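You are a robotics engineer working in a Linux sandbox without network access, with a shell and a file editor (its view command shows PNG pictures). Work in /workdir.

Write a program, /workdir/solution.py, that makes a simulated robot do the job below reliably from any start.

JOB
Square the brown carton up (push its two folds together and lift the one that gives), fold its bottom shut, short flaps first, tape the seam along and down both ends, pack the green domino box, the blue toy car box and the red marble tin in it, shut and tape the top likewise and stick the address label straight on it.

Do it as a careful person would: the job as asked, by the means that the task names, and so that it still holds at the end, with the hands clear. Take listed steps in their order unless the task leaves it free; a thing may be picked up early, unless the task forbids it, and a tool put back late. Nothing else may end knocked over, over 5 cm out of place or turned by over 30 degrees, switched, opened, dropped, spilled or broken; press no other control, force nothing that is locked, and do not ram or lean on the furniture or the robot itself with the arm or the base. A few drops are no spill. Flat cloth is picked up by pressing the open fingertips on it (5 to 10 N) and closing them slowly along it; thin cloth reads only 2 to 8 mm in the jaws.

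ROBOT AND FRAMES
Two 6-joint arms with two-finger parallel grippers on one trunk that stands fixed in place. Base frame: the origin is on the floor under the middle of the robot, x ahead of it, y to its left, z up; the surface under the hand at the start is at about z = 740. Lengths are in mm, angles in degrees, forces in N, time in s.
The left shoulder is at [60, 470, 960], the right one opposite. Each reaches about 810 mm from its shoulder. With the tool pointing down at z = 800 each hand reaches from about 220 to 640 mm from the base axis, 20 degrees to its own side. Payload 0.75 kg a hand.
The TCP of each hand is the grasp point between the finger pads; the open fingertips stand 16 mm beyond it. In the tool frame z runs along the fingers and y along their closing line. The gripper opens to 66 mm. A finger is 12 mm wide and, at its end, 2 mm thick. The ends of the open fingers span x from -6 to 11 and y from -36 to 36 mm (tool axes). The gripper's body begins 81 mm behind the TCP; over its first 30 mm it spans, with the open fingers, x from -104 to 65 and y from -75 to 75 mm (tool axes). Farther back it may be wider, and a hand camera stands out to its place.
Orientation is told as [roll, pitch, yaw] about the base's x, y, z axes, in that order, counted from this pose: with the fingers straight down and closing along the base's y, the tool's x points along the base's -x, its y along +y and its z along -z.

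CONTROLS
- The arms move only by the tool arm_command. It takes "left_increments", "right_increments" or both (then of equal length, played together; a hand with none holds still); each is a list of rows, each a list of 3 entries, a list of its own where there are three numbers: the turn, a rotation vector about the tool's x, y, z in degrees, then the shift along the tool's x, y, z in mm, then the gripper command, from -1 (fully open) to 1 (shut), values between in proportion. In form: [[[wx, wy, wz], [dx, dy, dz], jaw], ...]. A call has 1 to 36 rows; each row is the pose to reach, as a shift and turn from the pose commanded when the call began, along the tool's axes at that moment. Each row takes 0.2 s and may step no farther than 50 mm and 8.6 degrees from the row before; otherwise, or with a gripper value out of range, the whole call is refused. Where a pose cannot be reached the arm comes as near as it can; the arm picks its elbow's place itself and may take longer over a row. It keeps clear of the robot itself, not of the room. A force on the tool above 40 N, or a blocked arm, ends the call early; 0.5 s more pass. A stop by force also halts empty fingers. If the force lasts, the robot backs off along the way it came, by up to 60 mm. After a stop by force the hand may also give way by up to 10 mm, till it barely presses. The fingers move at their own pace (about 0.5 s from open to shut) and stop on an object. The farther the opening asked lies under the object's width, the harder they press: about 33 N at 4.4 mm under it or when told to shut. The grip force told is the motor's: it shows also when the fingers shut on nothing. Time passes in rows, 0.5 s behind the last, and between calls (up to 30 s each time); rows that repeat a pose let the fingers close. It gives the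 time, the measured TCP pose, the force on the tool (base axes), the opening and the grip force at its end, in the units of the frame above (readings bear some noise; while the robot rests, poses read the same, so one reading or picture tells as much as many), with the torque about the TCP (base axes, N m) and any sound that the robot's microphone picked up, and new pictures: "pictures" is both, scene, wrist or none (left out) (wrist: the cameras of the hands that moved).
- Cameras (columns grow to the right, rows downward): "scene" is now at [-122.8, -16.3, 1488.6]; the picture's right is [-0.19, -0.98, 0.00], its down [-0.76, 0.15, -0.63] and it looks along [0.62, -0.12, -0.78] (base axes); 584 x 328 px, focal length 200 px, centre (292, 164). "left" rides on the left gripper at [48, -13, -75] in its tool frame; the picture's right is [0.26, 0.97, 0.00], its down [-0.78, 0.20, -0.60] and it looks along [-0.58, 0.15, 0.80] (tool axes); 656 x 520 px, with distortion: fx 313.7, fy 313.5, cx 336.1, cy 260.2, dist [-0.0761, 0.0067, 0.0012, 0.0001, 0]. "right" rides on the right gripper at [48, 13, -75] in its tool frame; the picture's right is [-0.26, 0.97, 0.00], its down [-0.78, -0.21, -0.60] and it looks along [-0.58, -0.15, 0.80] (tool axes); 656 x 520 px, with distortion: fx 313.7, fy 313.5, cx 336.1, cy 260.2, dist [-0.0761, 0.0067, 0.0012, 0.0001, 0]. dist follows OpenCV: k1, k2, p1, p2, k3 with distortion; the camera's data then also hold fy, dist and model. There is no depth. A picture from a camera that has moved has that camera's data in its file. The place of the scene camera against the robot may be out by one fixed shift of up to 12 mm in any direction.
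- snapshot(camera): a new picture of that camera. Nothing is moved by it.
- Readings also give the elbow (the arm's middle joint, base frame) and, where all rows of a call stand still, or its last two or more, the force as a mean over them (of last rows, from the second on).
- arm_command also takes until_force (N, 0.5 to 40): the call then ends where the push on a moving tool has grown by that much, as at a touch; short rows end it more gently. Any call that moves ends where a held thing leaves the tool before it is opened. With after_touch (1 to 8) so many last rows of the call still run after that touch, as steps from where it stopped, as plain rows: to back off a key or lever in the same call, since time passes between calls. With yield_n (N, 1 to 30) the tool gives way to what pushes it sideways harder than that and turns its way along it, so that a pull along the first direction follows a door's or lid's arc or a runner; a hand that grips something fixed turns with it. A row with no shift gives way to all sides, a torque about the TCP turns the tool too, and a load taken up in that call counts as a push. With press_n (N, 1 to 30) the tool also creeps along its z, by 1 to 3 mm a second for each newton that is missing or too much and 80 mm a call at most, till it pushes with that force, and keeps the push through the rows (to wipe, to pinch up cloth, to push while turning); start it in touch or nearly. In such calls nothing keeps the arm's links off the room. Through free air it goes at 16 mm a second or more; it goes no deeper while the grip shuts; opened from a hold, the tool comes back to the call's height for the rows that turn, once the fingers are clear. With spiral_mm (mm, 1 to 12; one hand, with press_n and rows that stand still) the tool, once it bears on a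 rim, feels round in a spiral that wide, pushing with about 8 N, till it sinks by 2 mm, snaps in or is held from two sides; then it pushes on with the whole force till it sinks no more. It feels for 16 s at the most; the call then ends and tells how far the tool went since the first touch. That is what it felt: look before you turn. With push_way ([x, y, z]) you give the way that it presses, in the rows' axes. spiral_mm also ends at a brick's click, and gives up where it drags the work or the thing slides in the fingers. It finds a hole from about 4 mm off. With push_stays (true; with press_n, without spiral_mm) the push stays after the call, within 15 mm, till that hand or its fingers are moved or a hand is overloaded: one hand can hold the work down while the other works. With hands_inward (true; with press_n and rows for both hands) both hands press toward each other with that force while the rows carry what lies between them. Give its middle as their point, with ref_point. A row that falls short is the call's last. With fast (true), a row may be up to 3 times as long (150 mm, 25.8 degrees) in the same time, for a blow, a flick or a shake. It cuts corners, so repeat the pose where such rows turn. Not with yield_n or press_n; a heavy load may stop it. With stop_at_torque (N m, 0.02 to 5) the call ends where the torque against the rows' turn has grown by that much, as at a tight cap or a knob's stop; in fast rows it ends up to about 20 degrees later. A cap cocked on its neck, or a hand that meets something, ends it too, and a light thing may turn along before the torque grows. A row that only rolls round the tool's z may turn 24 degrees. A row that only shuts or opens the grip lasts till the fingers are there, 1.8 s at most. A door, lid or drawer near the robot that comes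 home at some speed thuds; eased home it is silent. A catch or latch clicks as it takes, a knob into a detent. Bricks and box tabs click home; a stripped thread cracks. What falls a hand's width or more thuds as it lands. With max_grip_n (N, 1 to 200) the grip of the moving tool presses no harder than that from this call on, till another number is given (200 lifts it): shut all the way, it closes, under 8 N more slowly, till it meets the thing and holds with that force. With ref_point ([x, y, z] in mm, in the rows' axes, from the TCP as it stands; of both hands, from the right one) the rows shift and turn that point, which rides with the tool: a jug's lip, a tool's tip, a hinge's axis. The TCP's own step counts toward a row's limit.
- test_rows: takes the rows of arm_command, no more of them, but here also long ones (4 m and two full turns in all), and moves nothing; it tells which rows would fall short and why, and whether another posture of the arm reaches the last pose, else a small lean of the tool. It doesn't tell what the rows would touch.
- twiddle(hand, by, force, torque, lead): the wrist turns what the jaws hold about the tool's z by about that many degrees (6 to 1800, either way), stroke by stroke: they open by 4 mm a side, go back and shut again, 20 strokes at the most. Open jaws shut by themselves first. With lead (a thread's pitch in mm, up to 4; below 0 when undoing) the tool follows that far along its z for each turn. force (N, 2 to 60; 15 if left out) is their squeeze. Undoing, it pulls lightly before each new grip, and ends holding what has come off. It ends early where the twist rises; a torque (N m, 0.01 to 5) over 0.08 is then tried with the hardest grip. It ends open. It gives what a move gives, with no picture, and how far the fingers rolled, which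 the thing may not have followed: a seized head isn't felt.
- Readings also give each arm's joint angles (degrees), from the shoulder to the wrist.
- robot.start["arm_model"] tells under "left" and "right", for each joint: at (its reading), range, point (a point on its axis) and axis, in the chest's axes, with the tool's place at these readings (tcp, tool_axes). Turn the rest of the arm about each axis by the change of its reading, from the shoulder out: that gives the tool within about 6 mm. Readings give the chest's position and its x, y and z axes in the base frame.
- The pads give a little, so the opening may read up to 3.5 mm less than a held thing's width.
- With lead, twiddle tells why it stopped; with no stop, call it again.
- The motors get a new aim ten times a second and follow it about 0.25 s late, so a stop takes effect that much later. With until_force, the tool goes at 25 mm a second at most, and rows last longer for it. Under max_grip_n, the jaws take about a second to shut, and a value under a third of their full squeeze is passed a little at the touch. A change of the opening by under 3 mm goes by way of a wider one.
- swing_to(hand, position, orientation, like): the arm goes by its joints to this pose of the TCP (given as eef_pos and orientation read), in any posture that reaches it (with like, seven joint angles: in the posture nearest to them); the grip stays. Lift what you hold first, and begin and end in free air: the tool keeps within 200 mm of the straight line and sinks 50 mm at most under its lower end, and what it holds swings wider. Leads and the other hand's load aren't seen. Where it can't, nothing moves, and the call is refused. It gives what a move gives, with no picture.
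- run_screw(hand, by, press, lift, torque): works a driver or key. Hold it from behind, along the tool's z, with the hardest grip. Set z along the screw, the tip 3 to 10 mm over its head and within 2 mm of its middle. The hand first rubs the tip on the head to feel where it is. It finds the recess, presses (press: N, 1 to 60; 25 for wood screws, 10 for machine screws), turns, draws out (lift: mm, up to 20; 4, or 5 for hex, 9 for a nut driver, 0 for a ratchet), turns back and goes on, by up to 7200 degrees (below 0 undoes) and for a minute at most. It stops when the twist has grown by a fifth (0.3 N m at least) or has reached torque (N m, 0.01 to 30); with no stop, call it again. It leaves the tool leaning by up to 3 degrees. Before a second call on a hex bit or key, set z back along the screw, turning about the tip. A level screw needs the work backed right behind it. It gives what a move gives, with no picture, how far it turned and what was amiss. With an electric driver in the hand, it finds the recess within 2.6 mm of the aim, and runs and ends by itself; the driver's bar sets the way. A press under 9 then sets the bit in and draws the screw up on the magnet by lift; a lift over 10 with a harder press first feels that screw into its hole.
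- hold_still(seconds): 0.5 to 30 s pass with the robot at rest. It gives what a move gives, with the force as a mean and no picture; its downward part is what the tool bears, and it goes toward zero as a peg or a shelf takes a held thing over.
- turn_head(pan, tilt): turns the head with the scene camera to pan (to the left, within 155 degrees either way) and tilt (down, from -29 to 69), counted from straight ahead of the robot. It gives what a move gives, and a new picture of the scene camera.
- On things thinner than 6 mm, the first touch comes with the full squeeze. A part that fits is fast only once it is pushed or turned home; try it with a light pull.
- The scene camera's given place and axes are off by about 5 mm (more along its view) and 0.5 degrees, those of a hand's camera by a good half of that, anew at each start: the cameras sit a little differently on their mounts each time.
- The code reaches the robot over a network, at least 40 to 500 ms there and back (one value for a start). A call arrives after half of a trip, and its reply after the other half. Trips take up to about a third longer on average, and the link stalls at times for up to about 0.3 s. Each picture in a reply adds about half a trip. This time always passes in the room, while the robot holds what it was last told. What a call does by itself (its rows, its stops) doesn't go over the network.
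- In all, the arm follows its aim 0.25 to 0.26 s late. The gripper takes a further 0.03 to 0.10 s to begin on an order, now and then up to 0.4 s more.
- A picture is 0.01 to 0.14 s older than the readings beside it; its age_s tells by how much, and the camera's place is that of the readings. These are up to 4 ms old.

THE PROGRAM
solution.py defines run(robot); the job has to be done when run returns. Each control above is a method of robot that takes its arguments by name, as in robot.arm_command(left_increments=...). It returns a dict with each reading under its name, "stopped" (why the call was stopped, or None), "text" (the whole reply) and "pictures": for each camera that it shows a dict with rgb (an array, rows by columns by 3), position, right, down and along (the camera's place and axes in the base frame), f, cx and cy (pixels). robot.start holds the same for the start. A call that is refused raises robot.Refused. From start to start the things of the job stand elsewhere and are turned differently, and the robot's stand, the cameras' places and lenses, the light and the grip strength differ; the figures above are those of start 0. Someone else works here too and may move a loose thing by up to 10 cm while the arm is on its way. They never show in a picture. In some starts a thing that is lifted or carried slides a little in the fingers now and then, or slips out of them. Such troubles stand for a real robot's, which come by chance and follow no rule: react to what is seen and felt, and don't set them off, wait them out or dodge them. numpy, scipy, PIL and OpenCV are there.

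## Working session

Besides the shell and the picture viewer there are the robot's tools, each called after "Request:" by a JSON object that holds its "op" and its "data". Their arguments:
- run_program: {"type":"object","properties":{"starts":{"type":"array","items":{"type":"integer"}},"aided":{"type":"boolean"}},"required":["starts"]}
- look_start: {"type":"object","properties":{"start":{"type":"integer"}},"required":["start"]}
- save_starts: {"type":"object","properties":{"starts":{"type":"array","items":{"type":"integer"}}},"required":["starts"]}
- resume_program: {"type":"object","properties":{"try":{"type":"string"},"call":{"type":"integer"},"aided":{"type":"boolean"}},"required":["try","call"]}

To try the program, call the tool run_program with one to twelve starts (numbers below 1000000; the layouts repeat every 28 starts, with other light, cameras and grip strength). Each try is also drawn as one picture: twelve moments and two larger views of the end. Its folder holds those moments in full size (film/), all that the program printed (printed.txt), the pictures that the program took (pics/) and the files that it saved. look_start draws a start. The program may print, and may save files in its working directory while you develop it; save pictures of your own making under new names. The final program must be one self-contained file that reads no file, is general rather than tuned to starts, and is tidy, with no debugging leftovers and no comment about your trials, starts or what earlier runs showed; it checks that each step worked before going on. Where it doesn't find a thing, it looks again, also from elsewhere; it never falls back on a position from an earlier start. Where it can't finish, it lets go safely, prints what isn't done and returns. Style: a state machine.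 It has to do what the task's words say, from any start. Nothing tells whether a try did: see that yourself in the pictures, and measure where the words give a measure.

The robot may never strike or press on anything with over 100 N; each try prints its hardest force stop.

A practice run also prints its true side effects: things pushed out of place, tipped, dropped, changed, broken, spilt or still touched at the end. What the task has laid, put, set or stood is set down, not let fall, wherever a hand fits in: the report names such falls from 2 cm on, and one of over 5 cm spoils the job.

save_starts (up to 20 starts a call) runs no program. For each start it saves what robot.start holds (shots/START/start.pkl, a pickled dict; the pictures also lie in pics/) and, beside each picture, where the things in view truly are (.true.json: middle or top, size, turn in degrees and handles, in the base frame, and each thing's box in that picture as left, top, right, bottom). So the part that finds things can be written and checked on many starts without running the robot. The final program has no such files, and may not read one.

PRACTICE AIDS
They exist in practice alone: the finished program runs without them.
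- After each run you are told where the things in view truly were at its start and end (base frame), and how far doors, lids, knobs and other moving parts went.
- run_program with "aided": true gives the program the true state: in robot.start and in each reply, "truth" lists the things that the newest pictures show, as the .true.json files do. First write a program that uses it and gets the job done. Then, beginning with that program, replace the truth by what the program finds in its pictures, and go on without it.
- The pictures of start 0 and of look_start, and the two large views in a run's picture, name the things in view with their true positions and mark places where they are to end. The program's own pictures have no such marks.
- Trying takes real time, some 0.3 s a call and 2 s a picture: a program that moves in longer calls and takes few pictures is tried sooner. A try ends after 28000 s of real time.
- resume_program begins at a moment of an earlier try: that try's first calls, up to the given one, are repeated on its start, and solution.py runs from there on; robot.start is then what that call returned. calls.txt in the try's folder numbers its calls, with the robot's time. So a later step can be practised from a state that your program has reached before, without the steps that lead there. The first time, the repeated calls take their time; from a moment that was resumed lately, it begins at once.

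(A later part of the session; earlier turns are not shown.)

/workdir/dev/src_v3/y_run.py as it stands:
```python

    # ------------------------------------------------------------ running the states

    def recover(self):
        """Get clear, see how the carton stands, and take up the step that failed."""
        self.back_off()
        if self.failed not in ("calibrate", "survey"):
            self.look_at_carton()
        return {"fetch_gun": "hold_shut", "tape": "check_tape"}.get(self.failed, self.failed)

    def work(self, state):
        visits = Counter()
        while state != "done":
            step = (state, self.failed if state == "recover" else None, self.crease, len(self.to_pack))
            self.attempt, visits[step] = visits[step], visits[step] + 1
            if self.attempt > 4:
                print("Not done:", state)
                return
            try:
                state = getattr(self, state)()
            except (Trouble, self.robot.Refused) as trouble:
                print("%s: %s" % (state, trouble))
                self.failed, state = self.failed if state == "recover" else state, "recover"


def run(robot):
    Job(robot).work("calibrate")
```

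```bash
cd /workdir && wc -l src/*.py && cat src/h_job.py
```

```text
  214 src/a_geo.py
  108 src/b_route.py
  298 src/c_rig.py
  100 src/d_cam.py
  151 src/e_calib.py
  196 src/f_things.py
  209 src/g_bench.py
  627 src/h_job.py
   36 src/y_run.py
 1939 total

# ---------------------------------------------------------------- the job

ALL_LOOSE_THINGS = lattice((0, 1000), (-800, 800), (0, 825))

# How a thing goes into the carton: the hand's lean and its grip along the thing, the thing's place along the
# carton, and its sideways tilt on entering, landing and leaving. The tilt keeps the wide gripper between the flaps.
# All goes to the near end, so that the far flap can be folded right in.
Packing = namedtuple("Packing", "thing arm lean grip along entering landing leaving")


class Job(Bench):
    """The state machine. Each state acts, checks what came of it, and gives the next state."""

    def __init__(self, robot):
        super().__init__(robot)
        self.carton = Thing("carton", lying_carton, ["brown"], angles=[FLAT])
        self.gun = Thing("tape gun", tape_gun, ["red", "orange"], width=22,
                         unseen=np.vstack([drum(*ROLLER[:2], 13, 0, 58), lattice((-10,), (-40, 0), (5, 53))]))
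        self.label = Thing("label", label, ["white"], yaws=range(-130, -45, 10),
                           unseen=lattice((-60, 60), (-27, 92), (0, 75)))
        dominoes = Thing("domino box", partial(cuboid, 140, 50, 36), ["green"], ["white"], width=49)
        car = Thing("toy car box", partial(cuboid, 110, 45, 40), ["blue"], ["white", "yellow"], width=44)
        marbles = Thing("marble tin", tin, ["red", "white"], width=55)
        self.things = [self.carton, self.gun, dominoes, car, self.label, marbles]
        self.to_pack = [Packing(dominoes, self.left, 15, 18, -32, -25, -25, -31),
                        Packing(car, self.left, 20, 15, -12, 14, 3, 6),
                        Packing(marbles, self.right, -22, 0, -88, 24, 24, 27)]
        self.carton.yaws = self.label.yaws
        self.doubts = [20]                  # how far the carton's angles may be from what is expected
        self.crease = BOTTOM_UP
        self.folding_place = None           # where both hands reach the carton's ends from above
        self.work_place = None              # where they reach its long walls, and inside
        self.ends_down = False              # whether the upper short flaps have been folded right in
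        self.taped = False                  # whether tape has been seen on the upper seam
        self.after_trouble = "calibrate"    # the state to go on from after recovering
        self.attempt = 0                    # how often the present step has been tried before

    # ------------------------------------------------------------ getting to know the cell

    def calibrate(self):
        self.fences = [ALL_LOOSE_THINGS, instruction_card(NEAREST_EDGE)]
        self.park()
        views = [View(self.picture(), None, None)]
        for arm in self.arms:
            for q in CALIBRATION_VIEWS:
                self.travel(arm, q)
                views.append(View(self.picture(arm), arm, arm.q))
            self.park(arm)
        shared = adjust_bundle(self, views)
        for owner, arm in ((self, None), (self.left, self.left), (self.right, self.right)):
            cameras = [view.camera for view in views if view.arm is arm]
            owner.table_colour = table_colour(cameras)
            for camera in cameras:
                camera.table_colour = owner.table_colour
        level(self, [view.camera for view in views[1:]])
        if np.sum(shared[1:] < 15) > 4:
            raise Trouble("the cameras share too little to be calibrated")
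        self.after_trouble = "survey"
        return "survey"

    def survey(self):
        scene = self.picture()
        for thing in self.things:
            self.find(thing, scene)
        edge = table_edge(scene)
        self.fences = [instruction_card(edge)]
        ahead = np.clip(edge + 100, 385, 425)
        self.folding_place, self.work_place = place(ahead, -60, -90), place(ahead, -55, -35)
        self.after_trouble = "inspect"
        return "inspect"

    # ------------------------------------------------------------ watching the carton

    def inspect(self):
        """Look at the carton, and choose the step that it is ready for."""
        self.look_at_carton()
        if self.carton.shape is lying_carton:
            return "stand_up" if self.carton.angles[0] > 82 else "square" if self.carton.angles[0] > 8 else "loosen"
        near, far, right, left = self.carton.angles[1:]
        self.ends_down &= min(near, far) > 30
        if self.ends_down:
            self.carton.angles[1:3], self.doubts[1:3] = 95, (0, 0)
        shift, spin = self.carton.pose.gap(self.place)
        if shift > 28 or spin > 12:
            return "shift"
        if self.taped:
            return "turn_over" if self.crease == BOTTOM_UP else "stick_label"
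        if self.crease == UPRIGHT and self.to_pack:
            return "pack"
        if self.ends_down and min(right, left) > 28:
            return "check_tape" if min(right, left) > 75 else "hold_shut"
        if self.crease == BOTTOM_UP:
            return "fold_sides" if self.ends_down else "fold_bottom_ends"
        return "fold_sides" if self.ends_down and right > 28 else "fold_top"

    @property
    def place(self):
        return self.folding_place if self.crease == BOTTOM_UP and not self.ends_down else self.work_place

    def expect(self, pose, *angles):
        self.carton.pose, self.carton.angles = pose, V(*angles)

    def look_at_carton(self):
        """Measure the carton's pose and angles from both sides. Long flaps that were flat may have sprung up."""
        carton = self.carton
        for offset in (V(-80, 230, 330), V(-30, 180, 380), V(-140, 260, 300)):
            for arm in sorted(self.arms, key=lambda arm: norm(arm.tips - carton.middle)):
                self.point_camera(arm, carton.middle, offset * V(1, SIDE[arm.side], 1))
            cameras = [self.picture(arm) for arm in (self.left, self.right, None)]
            guesses = [(carton.angles, on_table(25, 12, *self.doubts))]
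            if 90 in carton.angles[3:]:
                guesses = [(V(*carton.angles[:3], 90, 90), on_table(25, 12, 2, 0, 0, 0, 0)),
                           (np.minimum(carton.angles, (90, 95, 95, 48, 48)), on_table(25, 12, 2, 0, 0, 20, 20))][:2 - self.taped]
            if self.confirm_best(carton, cameras, guesses, coarsest=32):
                return
            carton.yaws = carton.pose.yaw + np.arange(-80, 81, 10)
            self.find(carton)
        raise Trouble("the carton is not as expected")

    def approach(self, stages, jaw):
        """Bring hands to the first of the stages that they are to pass, and see that the carton has stayed put."""
        for arm in stages[0]:
            self.travel(arm, *(stage[arm] for stage in stages), jaw=jaw)
        self.settle(*stages[0])
        self.check_carton()

    def check_carton(self):
        if self.has_moved(self.carton, self.picture(), 16):
            raise Trouble("the carton has been moved")

    # ------------------------------------------------------------ squaring the carton

    def behind_fold(self, tube, angle, away=0, across=0):
        """The left hand against the fold that stays on the table, leaning clear of the rising wall."""
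        lean, rise = np.interp(angle, (30, 60, 88), (14, 26, 50)), np.interp(angle, (25, 50), (-3, 6))
        tips = (-LENGTH / 2 - 6 * cosd(lean) - away, across, 11 * sind(lean) + rise)
        return within_reach("left", hand(tube, tips, slant(lean, 1, 0), (-1, 0, 0)))

    def on_fold(self, tube, angle, away=0, across=0, overlap=20):
        """The open right hand at the fold that rises: the outer finger behind it, the inner one over the top wall."""
        lean = np.interp(angle, (0, 25, 90, 105, 135), (22, 18, 18, 8, 2))
        overlap = min(overlap, np.interp(angle, (0, 45, 80), (13, 16, 20)), 66 * sind(lean))
        top = 2 * CARD + WIDTH * sind(angle) + 1
        under = overlap * sind(min(lean, 90 - angle)) / cosd(min(lean, 90 - angle))
        outer = V(LENGTH / 2 + WIDTH * cosd(angle) + CARD * sind(angle) - under + away, across, top - overlap)
        return hand(tube, outer + 33 * V(-cosd(lean), 0, sind(lean)), slant(lean, -1, 0), (0, -1, 0))

    def lift_fold(self, start, last, overlap, most_force):
        """Push the two folds together and lift the one that gives. Gives the hands' poses as a function of the angle."""
        left, right, first, along = self.left, self.right, self.carton.pose, self.carton.pose.R[:, 0]
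        holds = {left: self.behind_fold, right: partial(self.on_fold, overlap=overlap)}

        def slid(share, angle):
            """The tube slides along as it opens, so that the left hand has room to lean."""
            return first.shifted(share * WIDTH * (cosd(start) - cosd(min(angle, 88))), 0, 0)

        spots = {arm: self.roomiest((0, 15, -15, 30, -30), lambda across: [{arm: holds[arm](first, start, 8, across)}],
                                    self.carton, enough=0) for arm in self.arms}
        slide = self.roomiest(sorted((0.15, 0.3, 0.45, 0.6, 0.75), reverse=not self.attempt),
                              lambda share: [{left: self.behind_fold(slid(share, 88), 88, 0, spots[left])}], self.carton)
        tube = partial(slid, slide * (start < 60))

        def hands(angle, away=0, rise=0):
            return {arm: holds[arm](tube(angle), angle, away, spots[arm]) + rise * UP for arm in self.arms}

        def squeeze(angle):
            force = min(np.interp(angle, (9, 18, 25, 32, 40, 55, 70, 80), (29, 22, 16, 12, 9, 6, 4, 3)), most_force)
            return {left: force * along - np.interp(angle, (25, 40), (7, 0)) * UP, right: -force * along}

        for arm in self.arms:
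            self.travel(arm, *(stage[arm] for stage in (hands(start, 10, 70), hands(start), hands(last))), jaw=SHUT if arm is left else OPEN)
        self.move(hands(start, 10, 22))
        self.settle(left, right, within=1.5)
        self.check_carton()
        self.move(hands(start, 10), step=5)
        self.settle(right, within=1)
        self.move(hands(start, -3), step=4)
        self.press(squeeze(start), rows=6)
        stops = [start] + [angle for angle in (9, 18, 25, 32, 40, 55, 70, 88) if start < angle <= last]
        for lower, upper in zip(stops, stops[1:]):
            self.move([hands((lower + upper) / 2), hands(upper)], step=7, spin=4, push=squeeze(upper))
        self.expect(tube(last), last)
        return hands

    def let_fold_down(self, hands, first, last):
        along = self.carton.pose.R[:, 0]
        self.move([hands(angle) for angle in np.linspace(first, last, 6)], step=10, push={self.left: 4 * along, self.right: -4 * along})
        self.move([hands(last, 10), hands(last, 10, 50)], step=10, push={arm: NO_PUSH for arm in self.arms})
        self.carton.angles[0] = last

    def loosen(self):
        """Open the flat tube a little, for good. It gives most easily to a fingertip right at the level of the crease."""
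        hands = self.lift_fold(FLAT, 32, (7, 9.5, 5, 13, 7)[self.attempt], 20 + 4 * self.attempt)
        self.let_fold_down(hands, 32, 12)
        return "inspect"

    def square(self):
        """Raise the fold, and bend the tube on so far that it springs back to square."""
        left, right, start, along = self.left, self.right, self.carton.angles[0], self.carton.pose.R[:, 0]

        def bend(first, last, push):
            self.move({right: [hands(angle)[right] for angle in np.linspace(first, last, 7)[1:]]}, step=9, push={right: push})

        hands = self.lift_fold(start, 88, 20, 20)
        if not self.confirm(self.carton, [self.picture()], on_table(15, 8, 15)) or self.carton.angles[0] < 74:
            self.let_fold_down(hands, 88, start)
            raise Trouble("the fold does not rise")
        self.press({left: NO_PUSH})
        self.bear_down(right, 13)
        self.move({left: [left.goal.shifted(0, 0, -20), left.goal.shifted(0, 0, -110) + 40 * UP]}, step=12)
        self.park(left)
        most = 137 + 3 * self.attempt
        for back in (92, 86):
            bend(90, 110, -along - 8 * UP)
            bend(110, most, -5 * UP)
            bend(most, back, -3 * UP)
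        self.move({right: [hands(86, 6, 15)[right], hands(86, 30, 70)[right]]}, step=10, push={right: NO_PUSH})
        self.carton.angles[0] = 86
        return "inspect"

    # ------------------------------------------------------------ turning the carton between both hands

    def carry(self, hands, way):
        """Squeeze the carton between the hands, take it along a way of frames and tilts, and let go."""
        left, right = self.arms
        stages = [hands(*stop) for stop in way]

        def beside(stop, away, rise):
            return {arm: within_reach(arm.side, pose + rise * UP) for arm, pose in hands(*stop, away).items()}

        def squeeze(stage):
            inward = 8 * unit(stage[right].p - stage[left].p)
            return {left: inward, right: -inward}

        self.approach([beside(way[0], 28, 20)] + stages, jaw_for(42))
        self.move([beside(way[0], 12, 0), stages[0]], step=6)
        self.press(squeeze(stages[0]))
        if norm(right.pose.p - left.pose.p) < norm(stages[0][right].p - stages[0][left].p) - 12:
            raise Trouble("the carton is not between the hands")
        self.move(stages[1], step=7, spin=4)
        self.move(stages[2:-1], spin=5, push=squeeze(stages[-1]))
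        self.move(stages[-1], step=5)
        self.press({left: NO_PUSH, right: NO_PUSH})
        self.move([beside(way[-1], 14, 8), beside(way[-1], 34, 60)], step=10)

    def stand_up(self):
        """Tip the tube onto its top end, so that the bottom flaps point up."""
        def hands(frame, tilt, away=0):
            return {arm: hand(frame, (end * (END + away + 6 * sind(tilt)), 0, 0), slant(90 - tilt, -end, 0), (0, 0, -1))
                    for arm, end in zip(self.arms, (-1, 1))}

        lying = self.carton.pose.shifted(0, -18, 88)
        standing = self.folding_place @ Pose((0, 0, 152), Rx(-90))
        tilt = self.roomiest((30, 38, 22, 14), lambda t: [hands(lying, t, 28), hands(lying, t)], self.carton)
        turning = [((lying + 110 * UP).blend(standing + 46 * UP, t), 0) for t in np.linspace(0.2, 1, 5)]
        self.carry(hands, [(lying, tilt), (lying + 80 * UP, 0)] + turning + [(standing + 15 * UP, 0), (standing, 0)])
        self.carton.shape, self.doubts = partial(standing_carton, BOTTOM_UP), [5, 15, 15, 15, 15]
        self.expect(self.folding_place, 0, 0, 0, 0, 0)
        return "inspect"

    def turn_over(self):
        """Roll the carton over between the hands, onto its taped bottom."""
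        def hands(frame, tilt, away=0):
            return {arm: hand(frame @ Pose((0, 0, 0), Ry(twist)), (0, side * (FLANK + away + 6 * sind(abs(tilt))), 0),
                              slant(90 - tilt, 0, -side), UP) for arm, side, twist in zip(self.arms, (1, -1), (-15, 15))}
< truncated lines 278-353 >
...lap(arm, along, angle, away) for arm in self.arms}
                for angle, away in ((85, 4), (60, 4), (35, 6), (30, 50))]
        self.move(arcs[0], push={arm: NO_PUSH for arm in self.arms})
        self.move(arcs[1:], step=12)
        self.carton.angles[3:] = 44

    def fold_bottom_ends(self):
        ends = {self.left: -1, self.right: 1}
        arcs = [{arm: self.behind_short_flap(end, angle) for arm, end in ends.items()} for angle in range(0, 127, 9)]
        self.approach([{arm: self.behind_short_flap(end, 0, 20) for arm, end in ends.items()}] + arcs, OPEN)
        self.carton.angles[1:3] = 40
        self.move(arcs, step=10)
        self.pinch_ends(ends, self.work_place)
        return "inspect"

    def fold_sides(self):
        """Fold both long flaps at once, so that the light carton is not pushed away."""
        self.fold_long(self.arms, -30)
        self.release_long(-30)
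        return "inspect"

    def fold_top(self):
        """The left hand holds the near flap down and steadies the carton, till a long flap lies over the short ones."""
        left, right = self.arms

        def near(angle, away=0):
            flap = Pose((CARD / 2 - END, 65, self.crease - 4), Ry(angle))
            tips = flap.at(-CARD / 2 - away - 9 * abs(cosd(angle + 52)), 0, np.interp(angle, (30, 90), (52, 44)))
            return hand(self.carton.pose, tips, slant(52, 1, 0), (-1, 0, 0))

        arcs = [{left: near(min(angle, 104)), right: self.behind_short_flap(1, angle)} for angle in range(0, 127, 9)]
        self.approach([{left: near(0, 22), right: self.behind_short_flap(1, 0, 20)}] + arcs, OPEN)
        self.carton.angles[1:3], self.doubts[1:3] = 40, (15, 15)
        self.move(arcs[:11], step=10)
        self.move(arcs[11:], step=10, push={left: -5 * UP})
        self.pinch_ends({right: 1})
        self.grip({left: jaw_for(48)})
        self.carton.angles[1:3] = 95
        self.fold_long([right], -60)
        self.grip({left: OPEN})
        self.move({left: left.goal.shifted(0, 0, -85)}, step=12, push={left: NO_PUSH})
        self.fold_long([left], -60)
        self.release_long(-60)
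        return "inspect"

    # ------------------------------------------------------------ taping

    def hold_shut(self):
        """The right hand presses its long flap flat, and the left one takes both over, astride the seam."""
        left, right = self.arms

        def astride(across, rise, lean):
            return hand(self.carton.pose, (-65, across, self.crease + rise), slant(lean, 1, 0), (-1, 0, 0))

        self.locate(self.gun, right)
        self.fold_long([right], 30)
        self.travel(left, astride(16, 100, 25), astride(0, 0, 34), jaw=OPEN)
        self.settle(left)
        self.move({left: [astride(16, 45, 30), astride(0, 4, 34)]}, step=8, push={left: -8 * UP})
        self.press({left: -22 * UP}, rows=4)
        self.move({right: right.goal.shifted(0, 0, -70)}, step=12, push={right: NO_PUSH})
        self.carton.angles[3:] = 90
        from_above = self.view(right, self.carton.pose.at(30, 0, self.crease), 220 * UP)
        if not self.confirm(self.carton, [from_above], on_table(12, 6, 2, 0, 0, 0, 0)):
            raise Trouble("the carton's top is not clear to see")
        if self.carton.pose.local(left.tips)[2] > self.crease + 16:
            raise Trouble("the flaps are not held down")
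        return "fetch_gun"

    def gun_at(self, along, height, pitch, across=0):
        """The right tool's pose that has the gun's roller at that place by the carton, square to the nearest wall."""
        skew = Rz(-self.carton.angles[0] * (abs(along) > END))
        roller = Pose((along, across, height), skew @ Ry(pitch) @ Rx(90))
        return self.carton.pose @ roller @ Pose(-ROLLER) @ self.right.hold.inv()

    def fetch_gun(self):
        """Pick the gun up. Its weight turns it in the fingers, so set its angle with its side plate against the carton."""
        right = self.right

        def grasp(lean):
            return Pose((-38, -17, 19), axes(slant(lean, 1, 0), x=V(1, 0, 0)))

        def by_wall(away, rise=0):
            return self.gun_at(80, self.crease - 30 + rise, 105, -FLANK - ROLLER[2] - away)

        self.pick_up(right, self.gun, [grasp(42), grasp(36)], 44, GUN_WEIGHT)
        self.travel(right, by_wall(55), by_wall(0))
        right.hold = grasp(32).inv()
        self.move({right: by_wall(0)}, step=10, spin=3)
        self.move({right: [by_wall(25), by_wall(25, 70)]})
        return "tape"

    def tape(self):
        """Roll tape up the far wall, along the seam and down the near wall, and cut it by pitching the gun."""
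        left, right, carton, tool = self.left, self.right, self.carton.pose, self.gun_at
        top, wall = self.crease + CARD / 2, END + ROLLER_RADIUS
        foot, riding = top - TAPE_TAIL, top + ROLLER_RADIUS

        def roll(along, height, pitch, push_along, push_up, **options):
            """Take the roller there while it pushes. Gives where it has got to."""
            push = carton.R @ V(push_along, 0, push_up + GUN_WEIGHT)
            brace = carton.R @ V(-0.7 * push_along * (abs(along) > END), 0, left.push[2])
            self.move({right: tool(along, height, pitch), left: left.goal}, push={right: push, left: brace}, **{"step": 6, "spin": 4, **options})
            return carton.local(self.gun.pose.at(ROLLER))[::2]

        way = ((wall, top + 40, 90), (wall + 20, top, 120), (0, top, 90), (-wall, top, 38), (-wall, foot, 28))
        self.travel(right, *(tool(*stop) for stop in way))
        self.check_hold(right, left, None)
        steep = self.roomiest((135, 130, 125, 120), lambda pitch: [{right: tool(wall + 20, foot, pitch)}, {right: tool(wall, top + 25, pitch)}],
                              self.carton, enough=10)
        self.move({right: [tool(wall + 24, top + 15, 105), tool(wall + 20, foot + 20, steep - 5)]})
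        snug = right.gap
        for force in (8, 11, 14):
            roll(wall + 14, foot + 5, steep, 0, 0, step=20)
            self.settle(right, within=1.5)
            self.sounds.clear()
            roll(wall, foot + 5, steep, 0, 0)
            far, _ = roll(wall, foot + 5, steep, -force, 0, hold=2)
            roll(far, top, steep, -force, 3)
            if "rip" in self.sounds:
                break
            roll(wall + 14, top, steep, 0, 0)
        else:
            raise Trouble("the tape does not take")
        for above in riding + np.arange(2, 45, 6):
            # The push prises the fingers apart, and the roller trails below its reading by that.
            if roll(far - 3, above, steep, -6, 3)[1] - 5 - 6.5 * (right.gap - snug) > riding - 3:
                break
        roll(END - 6, above - 5, steep - 5, -3, 0)
        if roll(END - 12, riding + 1, 120, -3, -7)[1] < top - 3:
            raise Trouble("the roller does not get over the edge")
        _, height = roll(80, riding, 100, -3, -9)
        roll(28, height, 95, -3, -9)
        self.hold_aside()
        roll(-40, height, 80, -3, -9)
        roll(25 - END, height, 58, -3, -8)
        for extra in (-6, 0, 6, 12, 18):
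            if roll(-wall - extra, height - 2, 38, -2, -6)[0] < -wall - 2:
                break
        for rise in (0, 8, 14):
            # The roller springs off the edge, and the tape goes on only from near where it last stuck.
            roll(-wall - 10, top + rise, 28, 0, 0)
            self.settle(right, within=3)
            roll(-wall, top + rise - 3, 28, 7, 0, hold=1)
            near, _ = roll(-wall, top - 20, 28, 9, 0)
            roll(near, foot + 4, 32, 9, 0, hold=1)
            roll(near, foot + 2, 40, 7, 0, spin=3)
            roll(near, foot - 2, 58, 7, 0, spin=2)
            roll(-wall - 24, foot, 55, 0, 0)
            if "snap" in self.sounds:
                break
        self.move({right: tool(-wall - 34, top + 60, 55)})
        self.press({left: NO_PUSH}, rows=2)
        self.move({left: left.goal.shifted(0, 0, -80)})
        self.put_back(right)
        return "inspect"

    def hold_aside(self):
        """Move the left hand out of the gun's way, and let it hold the carton from beside the tape."""
        left = self.left
        beside = hand(self.carton.pose, (-30, 69, self.crease + 4), slant(42, cosd(50), -sind(50)), (-cosd(50), sind(50), 0))
        self.press({left: NO_PUSH}, rows=2)
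        self.move({left: left.goal + 25 * UP}, jaws={left: [SHUT]})
        self.move({left: [beside + 23 * UP, beside]})
        self.press({left: -22 * UP})

    def check_tape(self):
        """Tape has to show on the seam and down both walls."""
        carton, top = self.carton.pose, self.crease + CARD / 2
        shares = []
        for end in (-1, 1):
            eye = carton.R @ V(90 * end, -70, 160)
            camera = self.view(self.right, carton.at(end * END, 0, top - 10), eye)
            shares += [camera.share("orange", carton.at(lattice(xs, np.linspace(-12, 12, 7), zs)))[0]
                       for xs, zs in (([end * END], top - np.linspace(8, 32, 7)), (end * np.linspace(20, 110, 16), [top]))]
        if min(shares) < 0.5:
            return "hold_shut"
        self.taped, self.carton.angles[3:] = True, 90
        return "turn_over" if self.crease == BOTTOM_UP else "stick_label"

    # ------------------------------------------------------------ packing

    def pack(self):
        thing, arm, lean, grip, along, entering, landing, leaving = self.to_pack[0]
        size = np.ptp(thing.points, axis=0)
        grasps = [hand(Pose((0, 0, size[2]), Rz(yaw)), (grip, 0, -16), slant(lean, 1, 0), (-1, 0, 0)) for yaw in (0, 180)]
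        self.pick_up(arm, thing, grasps, 66, 1.5, range(0, 180, 20) if thing.shape is tin else SKEWS)
        carton, across = self.carton.pose, (0, 4, -4, 7)[self.attempt % 4]

        def lowered(height):
            """The tool when the thing is that far above the carton's floor. It passes the flaps' edges nearer the middle."""
            tilt = np.interp(height, (8, 55, 125, 175), (landing, entering, entering, entering / 2))
            middle = np.interp(height, (125, 175), (along, 0.75 * along))
            tool = Pose((0, 0, 0), Rx(tilt) @ axes(slant(lean, 1, 0), x=V(-1, 0, 0)))
            load = tool.at(arm.load)
            tool += V(middle - load[:, 0].mean(), across - tool.at(0, 0, -86)[1], 2 * CARD + height - load[:, 2].min())
            return within_reach(arm.side, carton @ tool, 592)

        self.travel(arm, lowered(215), lowered(150), lowered(0))
        self.check_hold(arm, arm)
        self.settle(arm)
        self.check_carton()
        self.move({arm: [lowered(175), lowered(140)]}, step=15)
        self.settle(arm)
        heights = [110, 85, 60, 35, 10]
        for i, height in enumerate(heights):
            self.move({arm: lowered(height)}, step=10)
            if arm.pose.p[2] - arm.goal.p[2] > 13:
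                self.move({arm: [lowered(h) for h in heights[i::-1] + [125, 175, 215]]}, step=15)
                raise Trouble("something is in the way of the %s" % thing.name)
        self.move({arm: lowered(-1)}, step=4, push={arm: NO_PUSH})
        aside = arm.goal.turned((leaving - landing) * carton.R[:, 0], arm.goal.at(0, 0, -86))
        way_out = [aside, aside.shifted(0, 0, -18)] + [lowered(h) for h in (55, 125, 175, 200)]
        self.let_go(arm)
        self.move({arm: way_out}, step=12)
        return "check_packed"

    def check_packed(self):
        """The thing's colour has to show inside the carton."""
        thing, arm = self.to_pack[0][:2]
        camera = self.view(arm, self.carton.pose.at(-20, 0, 40), 300 * UP)
        inside = self.carton.pose.at(lattice(range(-116, 117, 3), range(-81, 82, 3), (45,)))
        if camera.share(thing.colours[0], inside)[0] > 0.003:
            self.things.remove(thing)
            self.to_pack.pop(0)
        else:
            thing.pose = None
        return "inspect"

    # ------------------------------------------------------------ the label

    def stick_label(self):
        """Pinch the label's free edge, peel it off, lay its other edge on the carton and press it on."""
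        left, right, sticker = self.left, self.right, self.label

        def pinch(frame, twist, back=0):
            tool = Pose((0, -36, 72), Rx(-25) @ Rz(twist) @ axes(V(0, 1, 0), x=V(1, 0, 0)))
            return frame @ tool.shifted(0, 0, -16 - back)

        def presser(along, rise):
            return hand(top, (along, 0, rise), slant(20, -0.9, 0.44), (-1, 0, 0))

        top = self.carton.pose.shifted(0, -8, self.crease + CARD / 2)
        laid = top @ Pose((8, 0, 36 - 72), Rz(-90))
        self.locate(sticker, left)
        feeder = sticker.pose
        twist = self.roomiest((0, 10, -10, 18, -18, 26, -26, 34, -34),
                              lambda t: [{left: pinch(feeder, t, back)} for back in (45, 0)], sticker, enough=24)
        self.travel(left, pinch(feeder, twist, 45), pinch(feeder, twist), jaw=jaw_for(30))
        self.settle(left, within=1.5)
        self.move({left: pinch(feeder, twist)}, step=6)
        self.settle(left, within=1.5)
        self.grip({left: SHUT})
        self.move({left: pinch(feeder.shifted(0, 0, 15), twist)}, step=3)
        self.move({left: pinch(feeder.shifted(0, -15, 45), twist)}, step=5)
        self.move({left: pinch(feeder.shifted(0, -45, 120), twist)}, step=10)
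        self.travel(left, pinch(laid + 75 * UP, twist), pinch(laid, twist))
        self.move({left: pinch(laid + 20 * UP, twist)}, step=10)
        self.settle(left, within=1.5)
        self.move({left: pinch(laid, twist)}, step=4)
        self.travel(right, presser(32, 35), presser(32, 0), jaw=jaw_for(50))
        self.move({right: presser(32, 1)}, step=6)
        self.press({right: -8 * UP})
        self.move({left: left.goal + 5 * UP}, jaws={left: [jaw_for(12)]}, hold=2)
        self.move({left: pinch(laid + 5 * UP, twist, 30)}, step=4)
        self.move({left: left.goal.shifted(0, 0, -40) + 70 * UP})
        self.park(left)
        for along in (0, -34):
            self.move({right: [right.goal + 30 * UP, presser(along, 30)]}, push={right: NO_PUSH})
            self.move({right: presser(along, 1)}, step=6)
            self.press({right: -8 * UP})
        self.move({right: right.goal + 60 * UP}, push={right: NO_PUSH})
        return "check_label"

    def check_label(self):
        """The label has to lie on the carton, in line with its edges."""
        top = self.carton.pose.shifted(0, 0, self.crease + CARD / 2)
        camera = self.view(self.right, top.p, V(-20, -40, 220))
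        stuck = Thing("label", partial(cuboid, *LABEL, 0.2), ["white"], yaws=top.yaw + np.arange(45, 136, 10))
        match = search(stuck, camera, level=top.p[2])
        if match.quality < 0.5 or np.abs(top.local(stuck.pose.p)).max() > FLANK:
            return "inspect"
        if abs(wrap(stuck.pose.yaw - top.yaw, 90)) > 10:
            print("Not done: the label is on the carton, but not straight.")
        self.park()
        return "done"
```

```bash
cd /workdir && cat src/c_rig.py src/y_run.py
```

```text
# ---------------------------------------------------------------- moving the arms

OPEN, SHUT = -1.0, 1.0
Row = namedtuple("Row", "aim q play jaw push")


def jaw_for(gap):
    return float(np.clip(1 - gap / 33.0, OPEN, SHUT))


class Arm:
    """One arm. All poses and joint angles are true ones, that is readings plus offsets."""

    SOFTNESS = V(0.33, 0.21, 0.2, 0.72, 0.3, 2.0)    # degrees that each joint gives per N m
    MASSES = V(0.92, 0.87, 0.3)                      # kg, as if at elbow, wrist and TCP

    def __init__(self, side):
        self.side = side
        self.offsets = np.zeros(6)      # true joint angles less the motors' readings
        self.mount = None               # the hand camera in the tool frame
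        self.table_colour = None        # as that camera sees it
        self.q_read = None
        self.aim = None                 # pose last commanded, as the motors count
        self.unsure = True              # whether that pose is in doubt, as at first and after a stop
        self.q_goal = None              # joint angles last asked for
        self.play = np.zeros(6)         # the way each joint last moved, -1 to 1
        self.trim = np.zeros(6)         # lag that the friction model leaves over
        self.push = np.zeros(3)         # force that the tool is to exert
        self.jaw = OPEN
        self.force = np.zeros(3)
        self.gap = 66.0
        self.held = None                # the thing in the fingers
        self.hold = None                # its pose in the tool frame

    def read(self, reply):
        self.q_read = np.delete(V(*reply[self.side + "_joint angles"]), 2)
        self.as_read = Pose(reply[self.side + "_eef_pos"], from_rpy(reply[self.side + "_orientation"]))
        self.force = V(*reply[self.side + "_ft_force"])
        self.gap = reply[self.side + "_finger_gap"]

    @property
    def q(self):
        return self.q_read + self.offsets

    @property
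    def pose(self):
        return forward(self.side, self.q)

    @property
    def goal(self):
        return forward(self.side, self.q_goal)

    @property
    def tips(self):
        return self.pose.at(0, 0, 16)

    @property
    def blocked(self):
        """Whether the hand feels more force than friction and the wanted push account for."""
        return norm(self.force + self.push) > 17

    @property
    def load(self):
        """Points on what the hand holds, in the tool frame."""
        return self.hold.at(self.held.bulk) if self.held else np.zeros((0, 3))

    def command_for(self, q, play, push=(0, 0, 0)):
        """The pose to command so that weight, friction and the push leave the joints at q."""
        arms = levers(self.side, q)
        load = -9.81 * arms[:, :, 2] @ self.MASSES
        sag = V(0, 0.31, -0.16, 0, 0.05, 0) + V(0, 0.165, 0.13, 0.86, 0.26, 0) * load
        friction = V(0.18, 0.52, 0.43, 0.15, 0.26, 0.2) + V(0, 0.098, 0, 0.25, 0.07, 0) * np.abs(load)
        return forward(self.side, q - self.offsets - sag + friction * play - self.trim + self.give(q, push), Pose(SHOULDER[self.side]))

    def give(self, q, push):
        """How far the joints give way under a push."""
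        return self.SOFTNESS * (levers(self.side, q)[:, 2] @ push) if np.any(push) else np.zeros(6)

    def solve(self, pose, near=None):
        q = nearest_posture(self.side, pose, self.q_goal if near is None else near)
        if q is None or slack(q) < -2:
            raise Trouble("the %s hand cannot reach %s" % (self.side, np.round(pose.p)))
        return q


class Rig:
    """Both arms, and the calls that move them."""

    ROW, ROWS = (49.0, 8.4), 36

    def __init__(self, robot):
        self.robot = robot
        self.left, self.right = self.arms = Arm("left"), Arm("right")
        self.things = []                # what stands on the table
        self.fences = []                # further parts to keep out of
        self.head = ORIGIN              # correction to the told pose of the scene camera
        self.table_colour = None        # as that camera sees it
        self.sounds = []                # all that the microphone has picked up
        self.take(robot.start)
        for arm in self.arms:
            arm.aim, arm.q_goal = arm.as_read, arm.q
            arm.mount = arm.as_read.inv() @ mount_of(robot.start["pictures"][arm.side])

    def take(self, reply):
        for line in re.findall(r"^heard: (.*)", reply.get("text", ""), re.MULTILINE):
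            self.sounds += line.split(", ")
        for arm in self.arms:
            if arm.side + "_eef_pos" in reply:
                arm.read(reply)
                if arm.held:
                    arm.held.pose = arm.pose @ arm.hold
        return reply

    def call(self, name, **arguments):
        return self.take(getattr(self.robot, name)(**arguments))

    def swing(self, arm, q, push=(0, 0, 0)):
        """Go by the joints through free air. This also makes the commanded pose known exactly."""
        arm.play = np.clip(np.trunc((q - arm.q) / 0.3), -1, 1)
        arm.trim = np.zeros(6)
        aim = arm.command_for(q, arm.play, push)
        reply = self.call("swing_to", hand=arm.side, position=aim.p.tolist(), orientation=to_rpy(aim.R).tolist(),
                          like=np.insert(q - arm.offsets, 2, 0).tolist())
        arm.aim, arm.q_goal, arm.unsure = aim, np.array(q), bool(reply["stopped"])

    def run(self, joints, jaws=None, push=None, rest=False, **options):
        """Play lists of joint angles, one list for each moving arm, in step. Trouble if that is stopped.

        jaws gives lists of gripper commands likewise, push the forces to build up on the way.
        With rest the command ends in the middle of the friction, where the joints do not creep.
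        """
        count = max(len(qs) for qs in joints.values())
        plan = {}
        for arm, qs in joints.items():
            grips, force = (jaws or {}).get(arm, [arm.jaw]), (push or {}).get(arm, arm.push)
            plan[arm] = [(qs[min(i, len(qs) - 1)], grips[min(i, len(grips) - 1)],
                          arm.push + (force - arm.push) * min(i + 1, count) / count, i < count + 2)
                         for i in range(count + 3 * rest)]
        done, slips = 0, 0
        while done < count + 3 * rest:
            rows, reached = self.rows_for({arm: steps[done:] for arm, steps in plan.items()})
            stop = self.send(rows, options)
            if not stop:
                done += reached[-1]
                continue
            # Fingers that only brush past card count as holding it, so this stop can be idle.
            slips += 1
            if "left the tool" not in stop or slips > 12 or any(arm.held and arm.gap < arm.held.width / 2 for arm in joints):
                raise Trouble(stop.splitlines()[0])
            for arm in joints:
                self.swing(arm, arm.q, plan[arm][min(done + reached[-1], count) - 1][2])
            row = re.search(r"row (\d+)", stop)
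            done += ([0] + reached)[min(int(row.group(1)) - 1, len(reached))] if row else 0

    def rows_for(self, plan):
        """Rows for one call, and for each row how many steps of the plan are done after it."""
        last = {arm: Row(arm.aim, arm.q_goal, arm.play, arm.jaw, arm.push) for arm in plan}
        rows, reached = {arm: [] for arm in plan}, []
        for i, steps in enumerate(zip(*plan.values())):
            new, parts = {}, 1
            for arm, (q, jaw, force, moving) in zip(plan, steps):
                urge = q - last[arm].q if norm(q - last[arm].q) > 0.01 else arm.give(q, force - last[arm].push)
                play = np.clip(last[arm].play + urge / 0.15, -1, 1) * moving
                arm.trim = arm.trim * np.exp(-np.abs(q - last[arm].q) / 4)
                new[arm] = Row(arm.command_for(q, play, force), q, play, jaw, force)
                parts = max(parts, *np.ceil(np.divide(last[arm].aim.gap(new[arm].aim), self.ROW)).astype(int))
            if len(reached) + parts > self.ROWS and reached:
                break
            for arm in plan:
                rows[arm] += [new[arm]._replace(aim=last[arm].aim.blend(new[arm].aim, t))
                              for t in np.arange(1, parts + 1) / parts]
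            reached += [i] * (parts - 1) + [i + 1]
            last = new
        return rows, reached

    def send(self, rows, options):
        """One call of arm_command. Gives the reason if it was stopped."""
        arguments = dict(options, pictures="none")
        for arm, arm_rows in rows.items():
            steps = [(arm.aim.inv() @ row.aim, row.jaw) for row in arm_rows]
            arguments[arm.side + "_increments"] = [[turn_of(s.R).tolist(), s.p.tolist(), float(jaw)] for s, jaw in steps]
        reply = self.call("arm_command", **arguments)
        for arm in self.arms:
            arm.unsure |= bool(reply["stopped"])
        for arm, arm_rows in rows.items():
            if reply["stopped"]:
                row = min(arm_rows, key=lambda r: sum(r.aim.gap(arm.as_read)))
                arm.aim, arm.q_goal, arm.jaw, arm.push = arm.as_read, arm.q, row.jaw, np.zeros(3)
            else:
                arm.aim, arm.q_goal, arm.play, arm.jaw, arm.push = arm_rows[-1]
        return reply["stopped"]

    def move(self, paths, step=25.0, spin=6.0, hold=0, **options):
        """Move tools along straight lines. paths maps arms to their poses, or is a list of such maps."""
        if isinstance(paths, list):
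            paths = {arm: [stage[arm] for stage in paths] for arm in paths[0]}
        paths = {arm: p if isinstance(p, list) else [p] for arm, p in paths.items()}
        now = {arm: arm.goal for arm in paths}
        joints = {arm: [] for arm in paths}
        for i in range(max(len(p) for p in paths.values())):
            ahead = {arm: p[min(i, len(p) - 1)] for arm, p in paths.items()}
            parts = max(1, *(int(np.ceil(max(np.divide(now[arm].gap(ahead[arm]), (step, spin))) - 1e-6)) for arm in paths))
            for arm in paths:
                for t in np.arange(1, parts + 1) / parts:
                    joints[arm].append(arm.solve(now[arm].blend(ahead[arm], t), joints[arm][-1] if joints[arm] else None))
            now = ahead
        self.run({arm: qs + qs[-1:] * hold for arm, qs in joints.items()}, **options)

    def glide(self, arm, stops, step=42.0, spin=7.5, past=None, **options):
        """Move by the joints, evenly, through a list of joint angles, and more slowly close past solids."""
        joints, q = [], arm.q_goal
        for stop in stops:
            probe = [forward(arm.side, q + t * (stop - q)) for t in np.linspace(0, 1, 9)]
            parts = max(max(np.divide(a.gap(b), (step, spin))) for a, b in zip(probe, probe[1:])) * 8
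            parts = int(np.ceil(max(parts, np.abs(stop - q).max() / 10, 1)))
            for ahead in np.linspace(q, stop, parts + 1)[1:]:
                rows = int(np.ceil(55 / max(clearance(arm, ahead, past), 20))) if past else 1
                joints += list(np.linspace(q, ahead, rows + 1)[1:])
                q = ahead
        self.run({arm: joints}, **options)

    def other(self, arm):
        return self.left if arm is self.right else self.right

    def standing(self, *but):
        """The things with a known place that are in no hand."""
        return [t for t in self.things if t.pose and t not in but + (self.left.held, self.right.held)]

    def surroundings(self, *but):
        return FURNITURE + self.fences + [part for thing in self.standing(*but) for part in thing.room_taken()]

    def obstacles(self, arm):
        return Solids(self.surroundings() + room_taken(self.other(arm)))

    def posture_for(self, arm, poses):
        """Joint angles for the first pose, such that the others can follow without a wrist flip."""
        best = None
        for first in postures(arm.side, poses[0]):
            qs = [first]
            for a, b in zip(poses, poses[1:]):
                for t in (0.25, 0.5, 0.75, 1):
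                    qs.append(None if qs[-1] is None else nearest_posture(arm.side, a.blend(b, t), qs[-1]))
            if qs[-1] is not None and min(map(slack, qs)) >= 0:
                cost = joint_length(first, arm.q_goal) + 8 * max(12 - min(map(slack, qs)), 0) + 40 * (first[4] < 0)
                if best is None or cost < best[0]:
                    best = cost, first
        if best is None:
            raise Trouble("the %s hand cannot reach %s" % (arm.side, np.round(poses[0].p)))
        return best[1]

    def travel(self, arm, *poses, jaw=None):
        """Go round all obstacles to the first pose, or to joint angles. The other poses are the ones to follow."""
        target = self.posture_for(arm, poses) if isinstance(poses[0], Pose) else poses[0]
        jaw = arm.jaw if jaw is None else jaw
        arm.gap = max(arm.gap, 33 * (1 - jaw))
        solids = self.obstacles(arm)
        self.glide(arm, find_route(arm, target, solids), past=solids, jaws={arm: [jaw]}, rest=not arm.unsure)
        if arm.unsure:
            self.swing(arm, target, arm.push)

    def settle(self, *arms, within=2.5, tries=2):
        """Correct what is left between the goal and the reading. For free air only."""
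        for _ in range(tries):
            off = [a for a in arms if max(np.divide(a.pose.gap(a.goal), (1, 0.4))) > within and not a.blocked]
            if not off:
                return
            for arm in off:
                error = arm.q - arm.q_goal
                error[np.abs(error) < V(0.06, 0.06, 0.08, 0.15, 0.15, 0.25)] = 0
                reverse = error * arm.play > 0
                error[reverse & (np.abs(error) < 0.25)] = 0
                arm.play = np.where(error != 0, -np.sign(error), arm.play)
                arm.trim = np.clip(np.where(reverse & (error != 0), -0.1 * np.sign(error), arm.trim + error), -2, 2)
            self.run({arm: [arm.q_goal] for arm in off}, rest=True)

    def grip(self, jaws, rows=3, **options):
        self.run({arm: [arm.q_goal] * rows for arm in jaws}, {arm: [jaw] for arm, jaw in jaws.items()}, **options)

    def press(self, forces, rows=3):
        self.run({arm: [arm.q_goal] * rows for arm in forces}, push=forces)

    def bear_down(self, arm, force):
        """Press down, and go lower till that is felt."""
        self.press({arm: -force * UP})
        for _ in range(3):
            if arm.force[2] < 0.75 * force:
                self.move({arm: arm.goal - 3 * UP})

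    def picture(self, arm=None):
        """A new picture of an arm's camera, or of the scene camera, with its true place."""
        name = arm.side if arm else "scene"
        data = self.call("snapshot", camera=name)["pictures"][name]
        hands = []
        for each in self.arms:
            fingers, limbs, body = arm_parts(each.side, each.q, each.gap)
            hands += fingers + limbs + [body] * (each is not arm)
        return Camera(data, arm.pose @ arm.mount if arm else self.head @ mount_of(data), hands, (arm or self).table_colour)

    # ------------------------------------------------------------ running the states

    def recover(self):
        self.back_off()
        if self.crease == UPRIGHT and self.to_pack and not self.to_pack[0].thing.pose:
            return "check_packed"
        return self.after_trouble

    def not_done(self):
        """The parts of the job that are still open."""
        bottom_up = self.crease == BOTTOM_UP
        parts = [("squaring the carton", self.carton.shape is lying_carton), ("shutting and taping its bottom", bottom_up and not self.taped),
                 *(("packing the " + packing.thing.name, True) for packing in self.to_pack),
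                 ("shutting and taping its top", bottom_up or not self.taped), ("sticking the label on", True)]
        return ", ".join(name for name, is_open in parts if is_open)

    def work(self, state):
        visits = Counter()
        while state != "done":
            step = state, self.crease, len(self.to_pack)
            self.attempt, visits[step] = visits[step], visits[step] + 1
            if self.attempt >= {"inspect": 30, "recover": 10}.get(state, 5):
                with suppress(Trouble, self.robot.Refused):
                    self.back_off()
                print("Not done:", self.not_done())
                return
            try:
                state = getattr(self, state)()
            except (Trouble, self.robot.Refused) as trouble:
                print("%s: %s" % (state, trouble))
                state = "recover"


def run(robot):
    Job(robot).work("calibrate")
```

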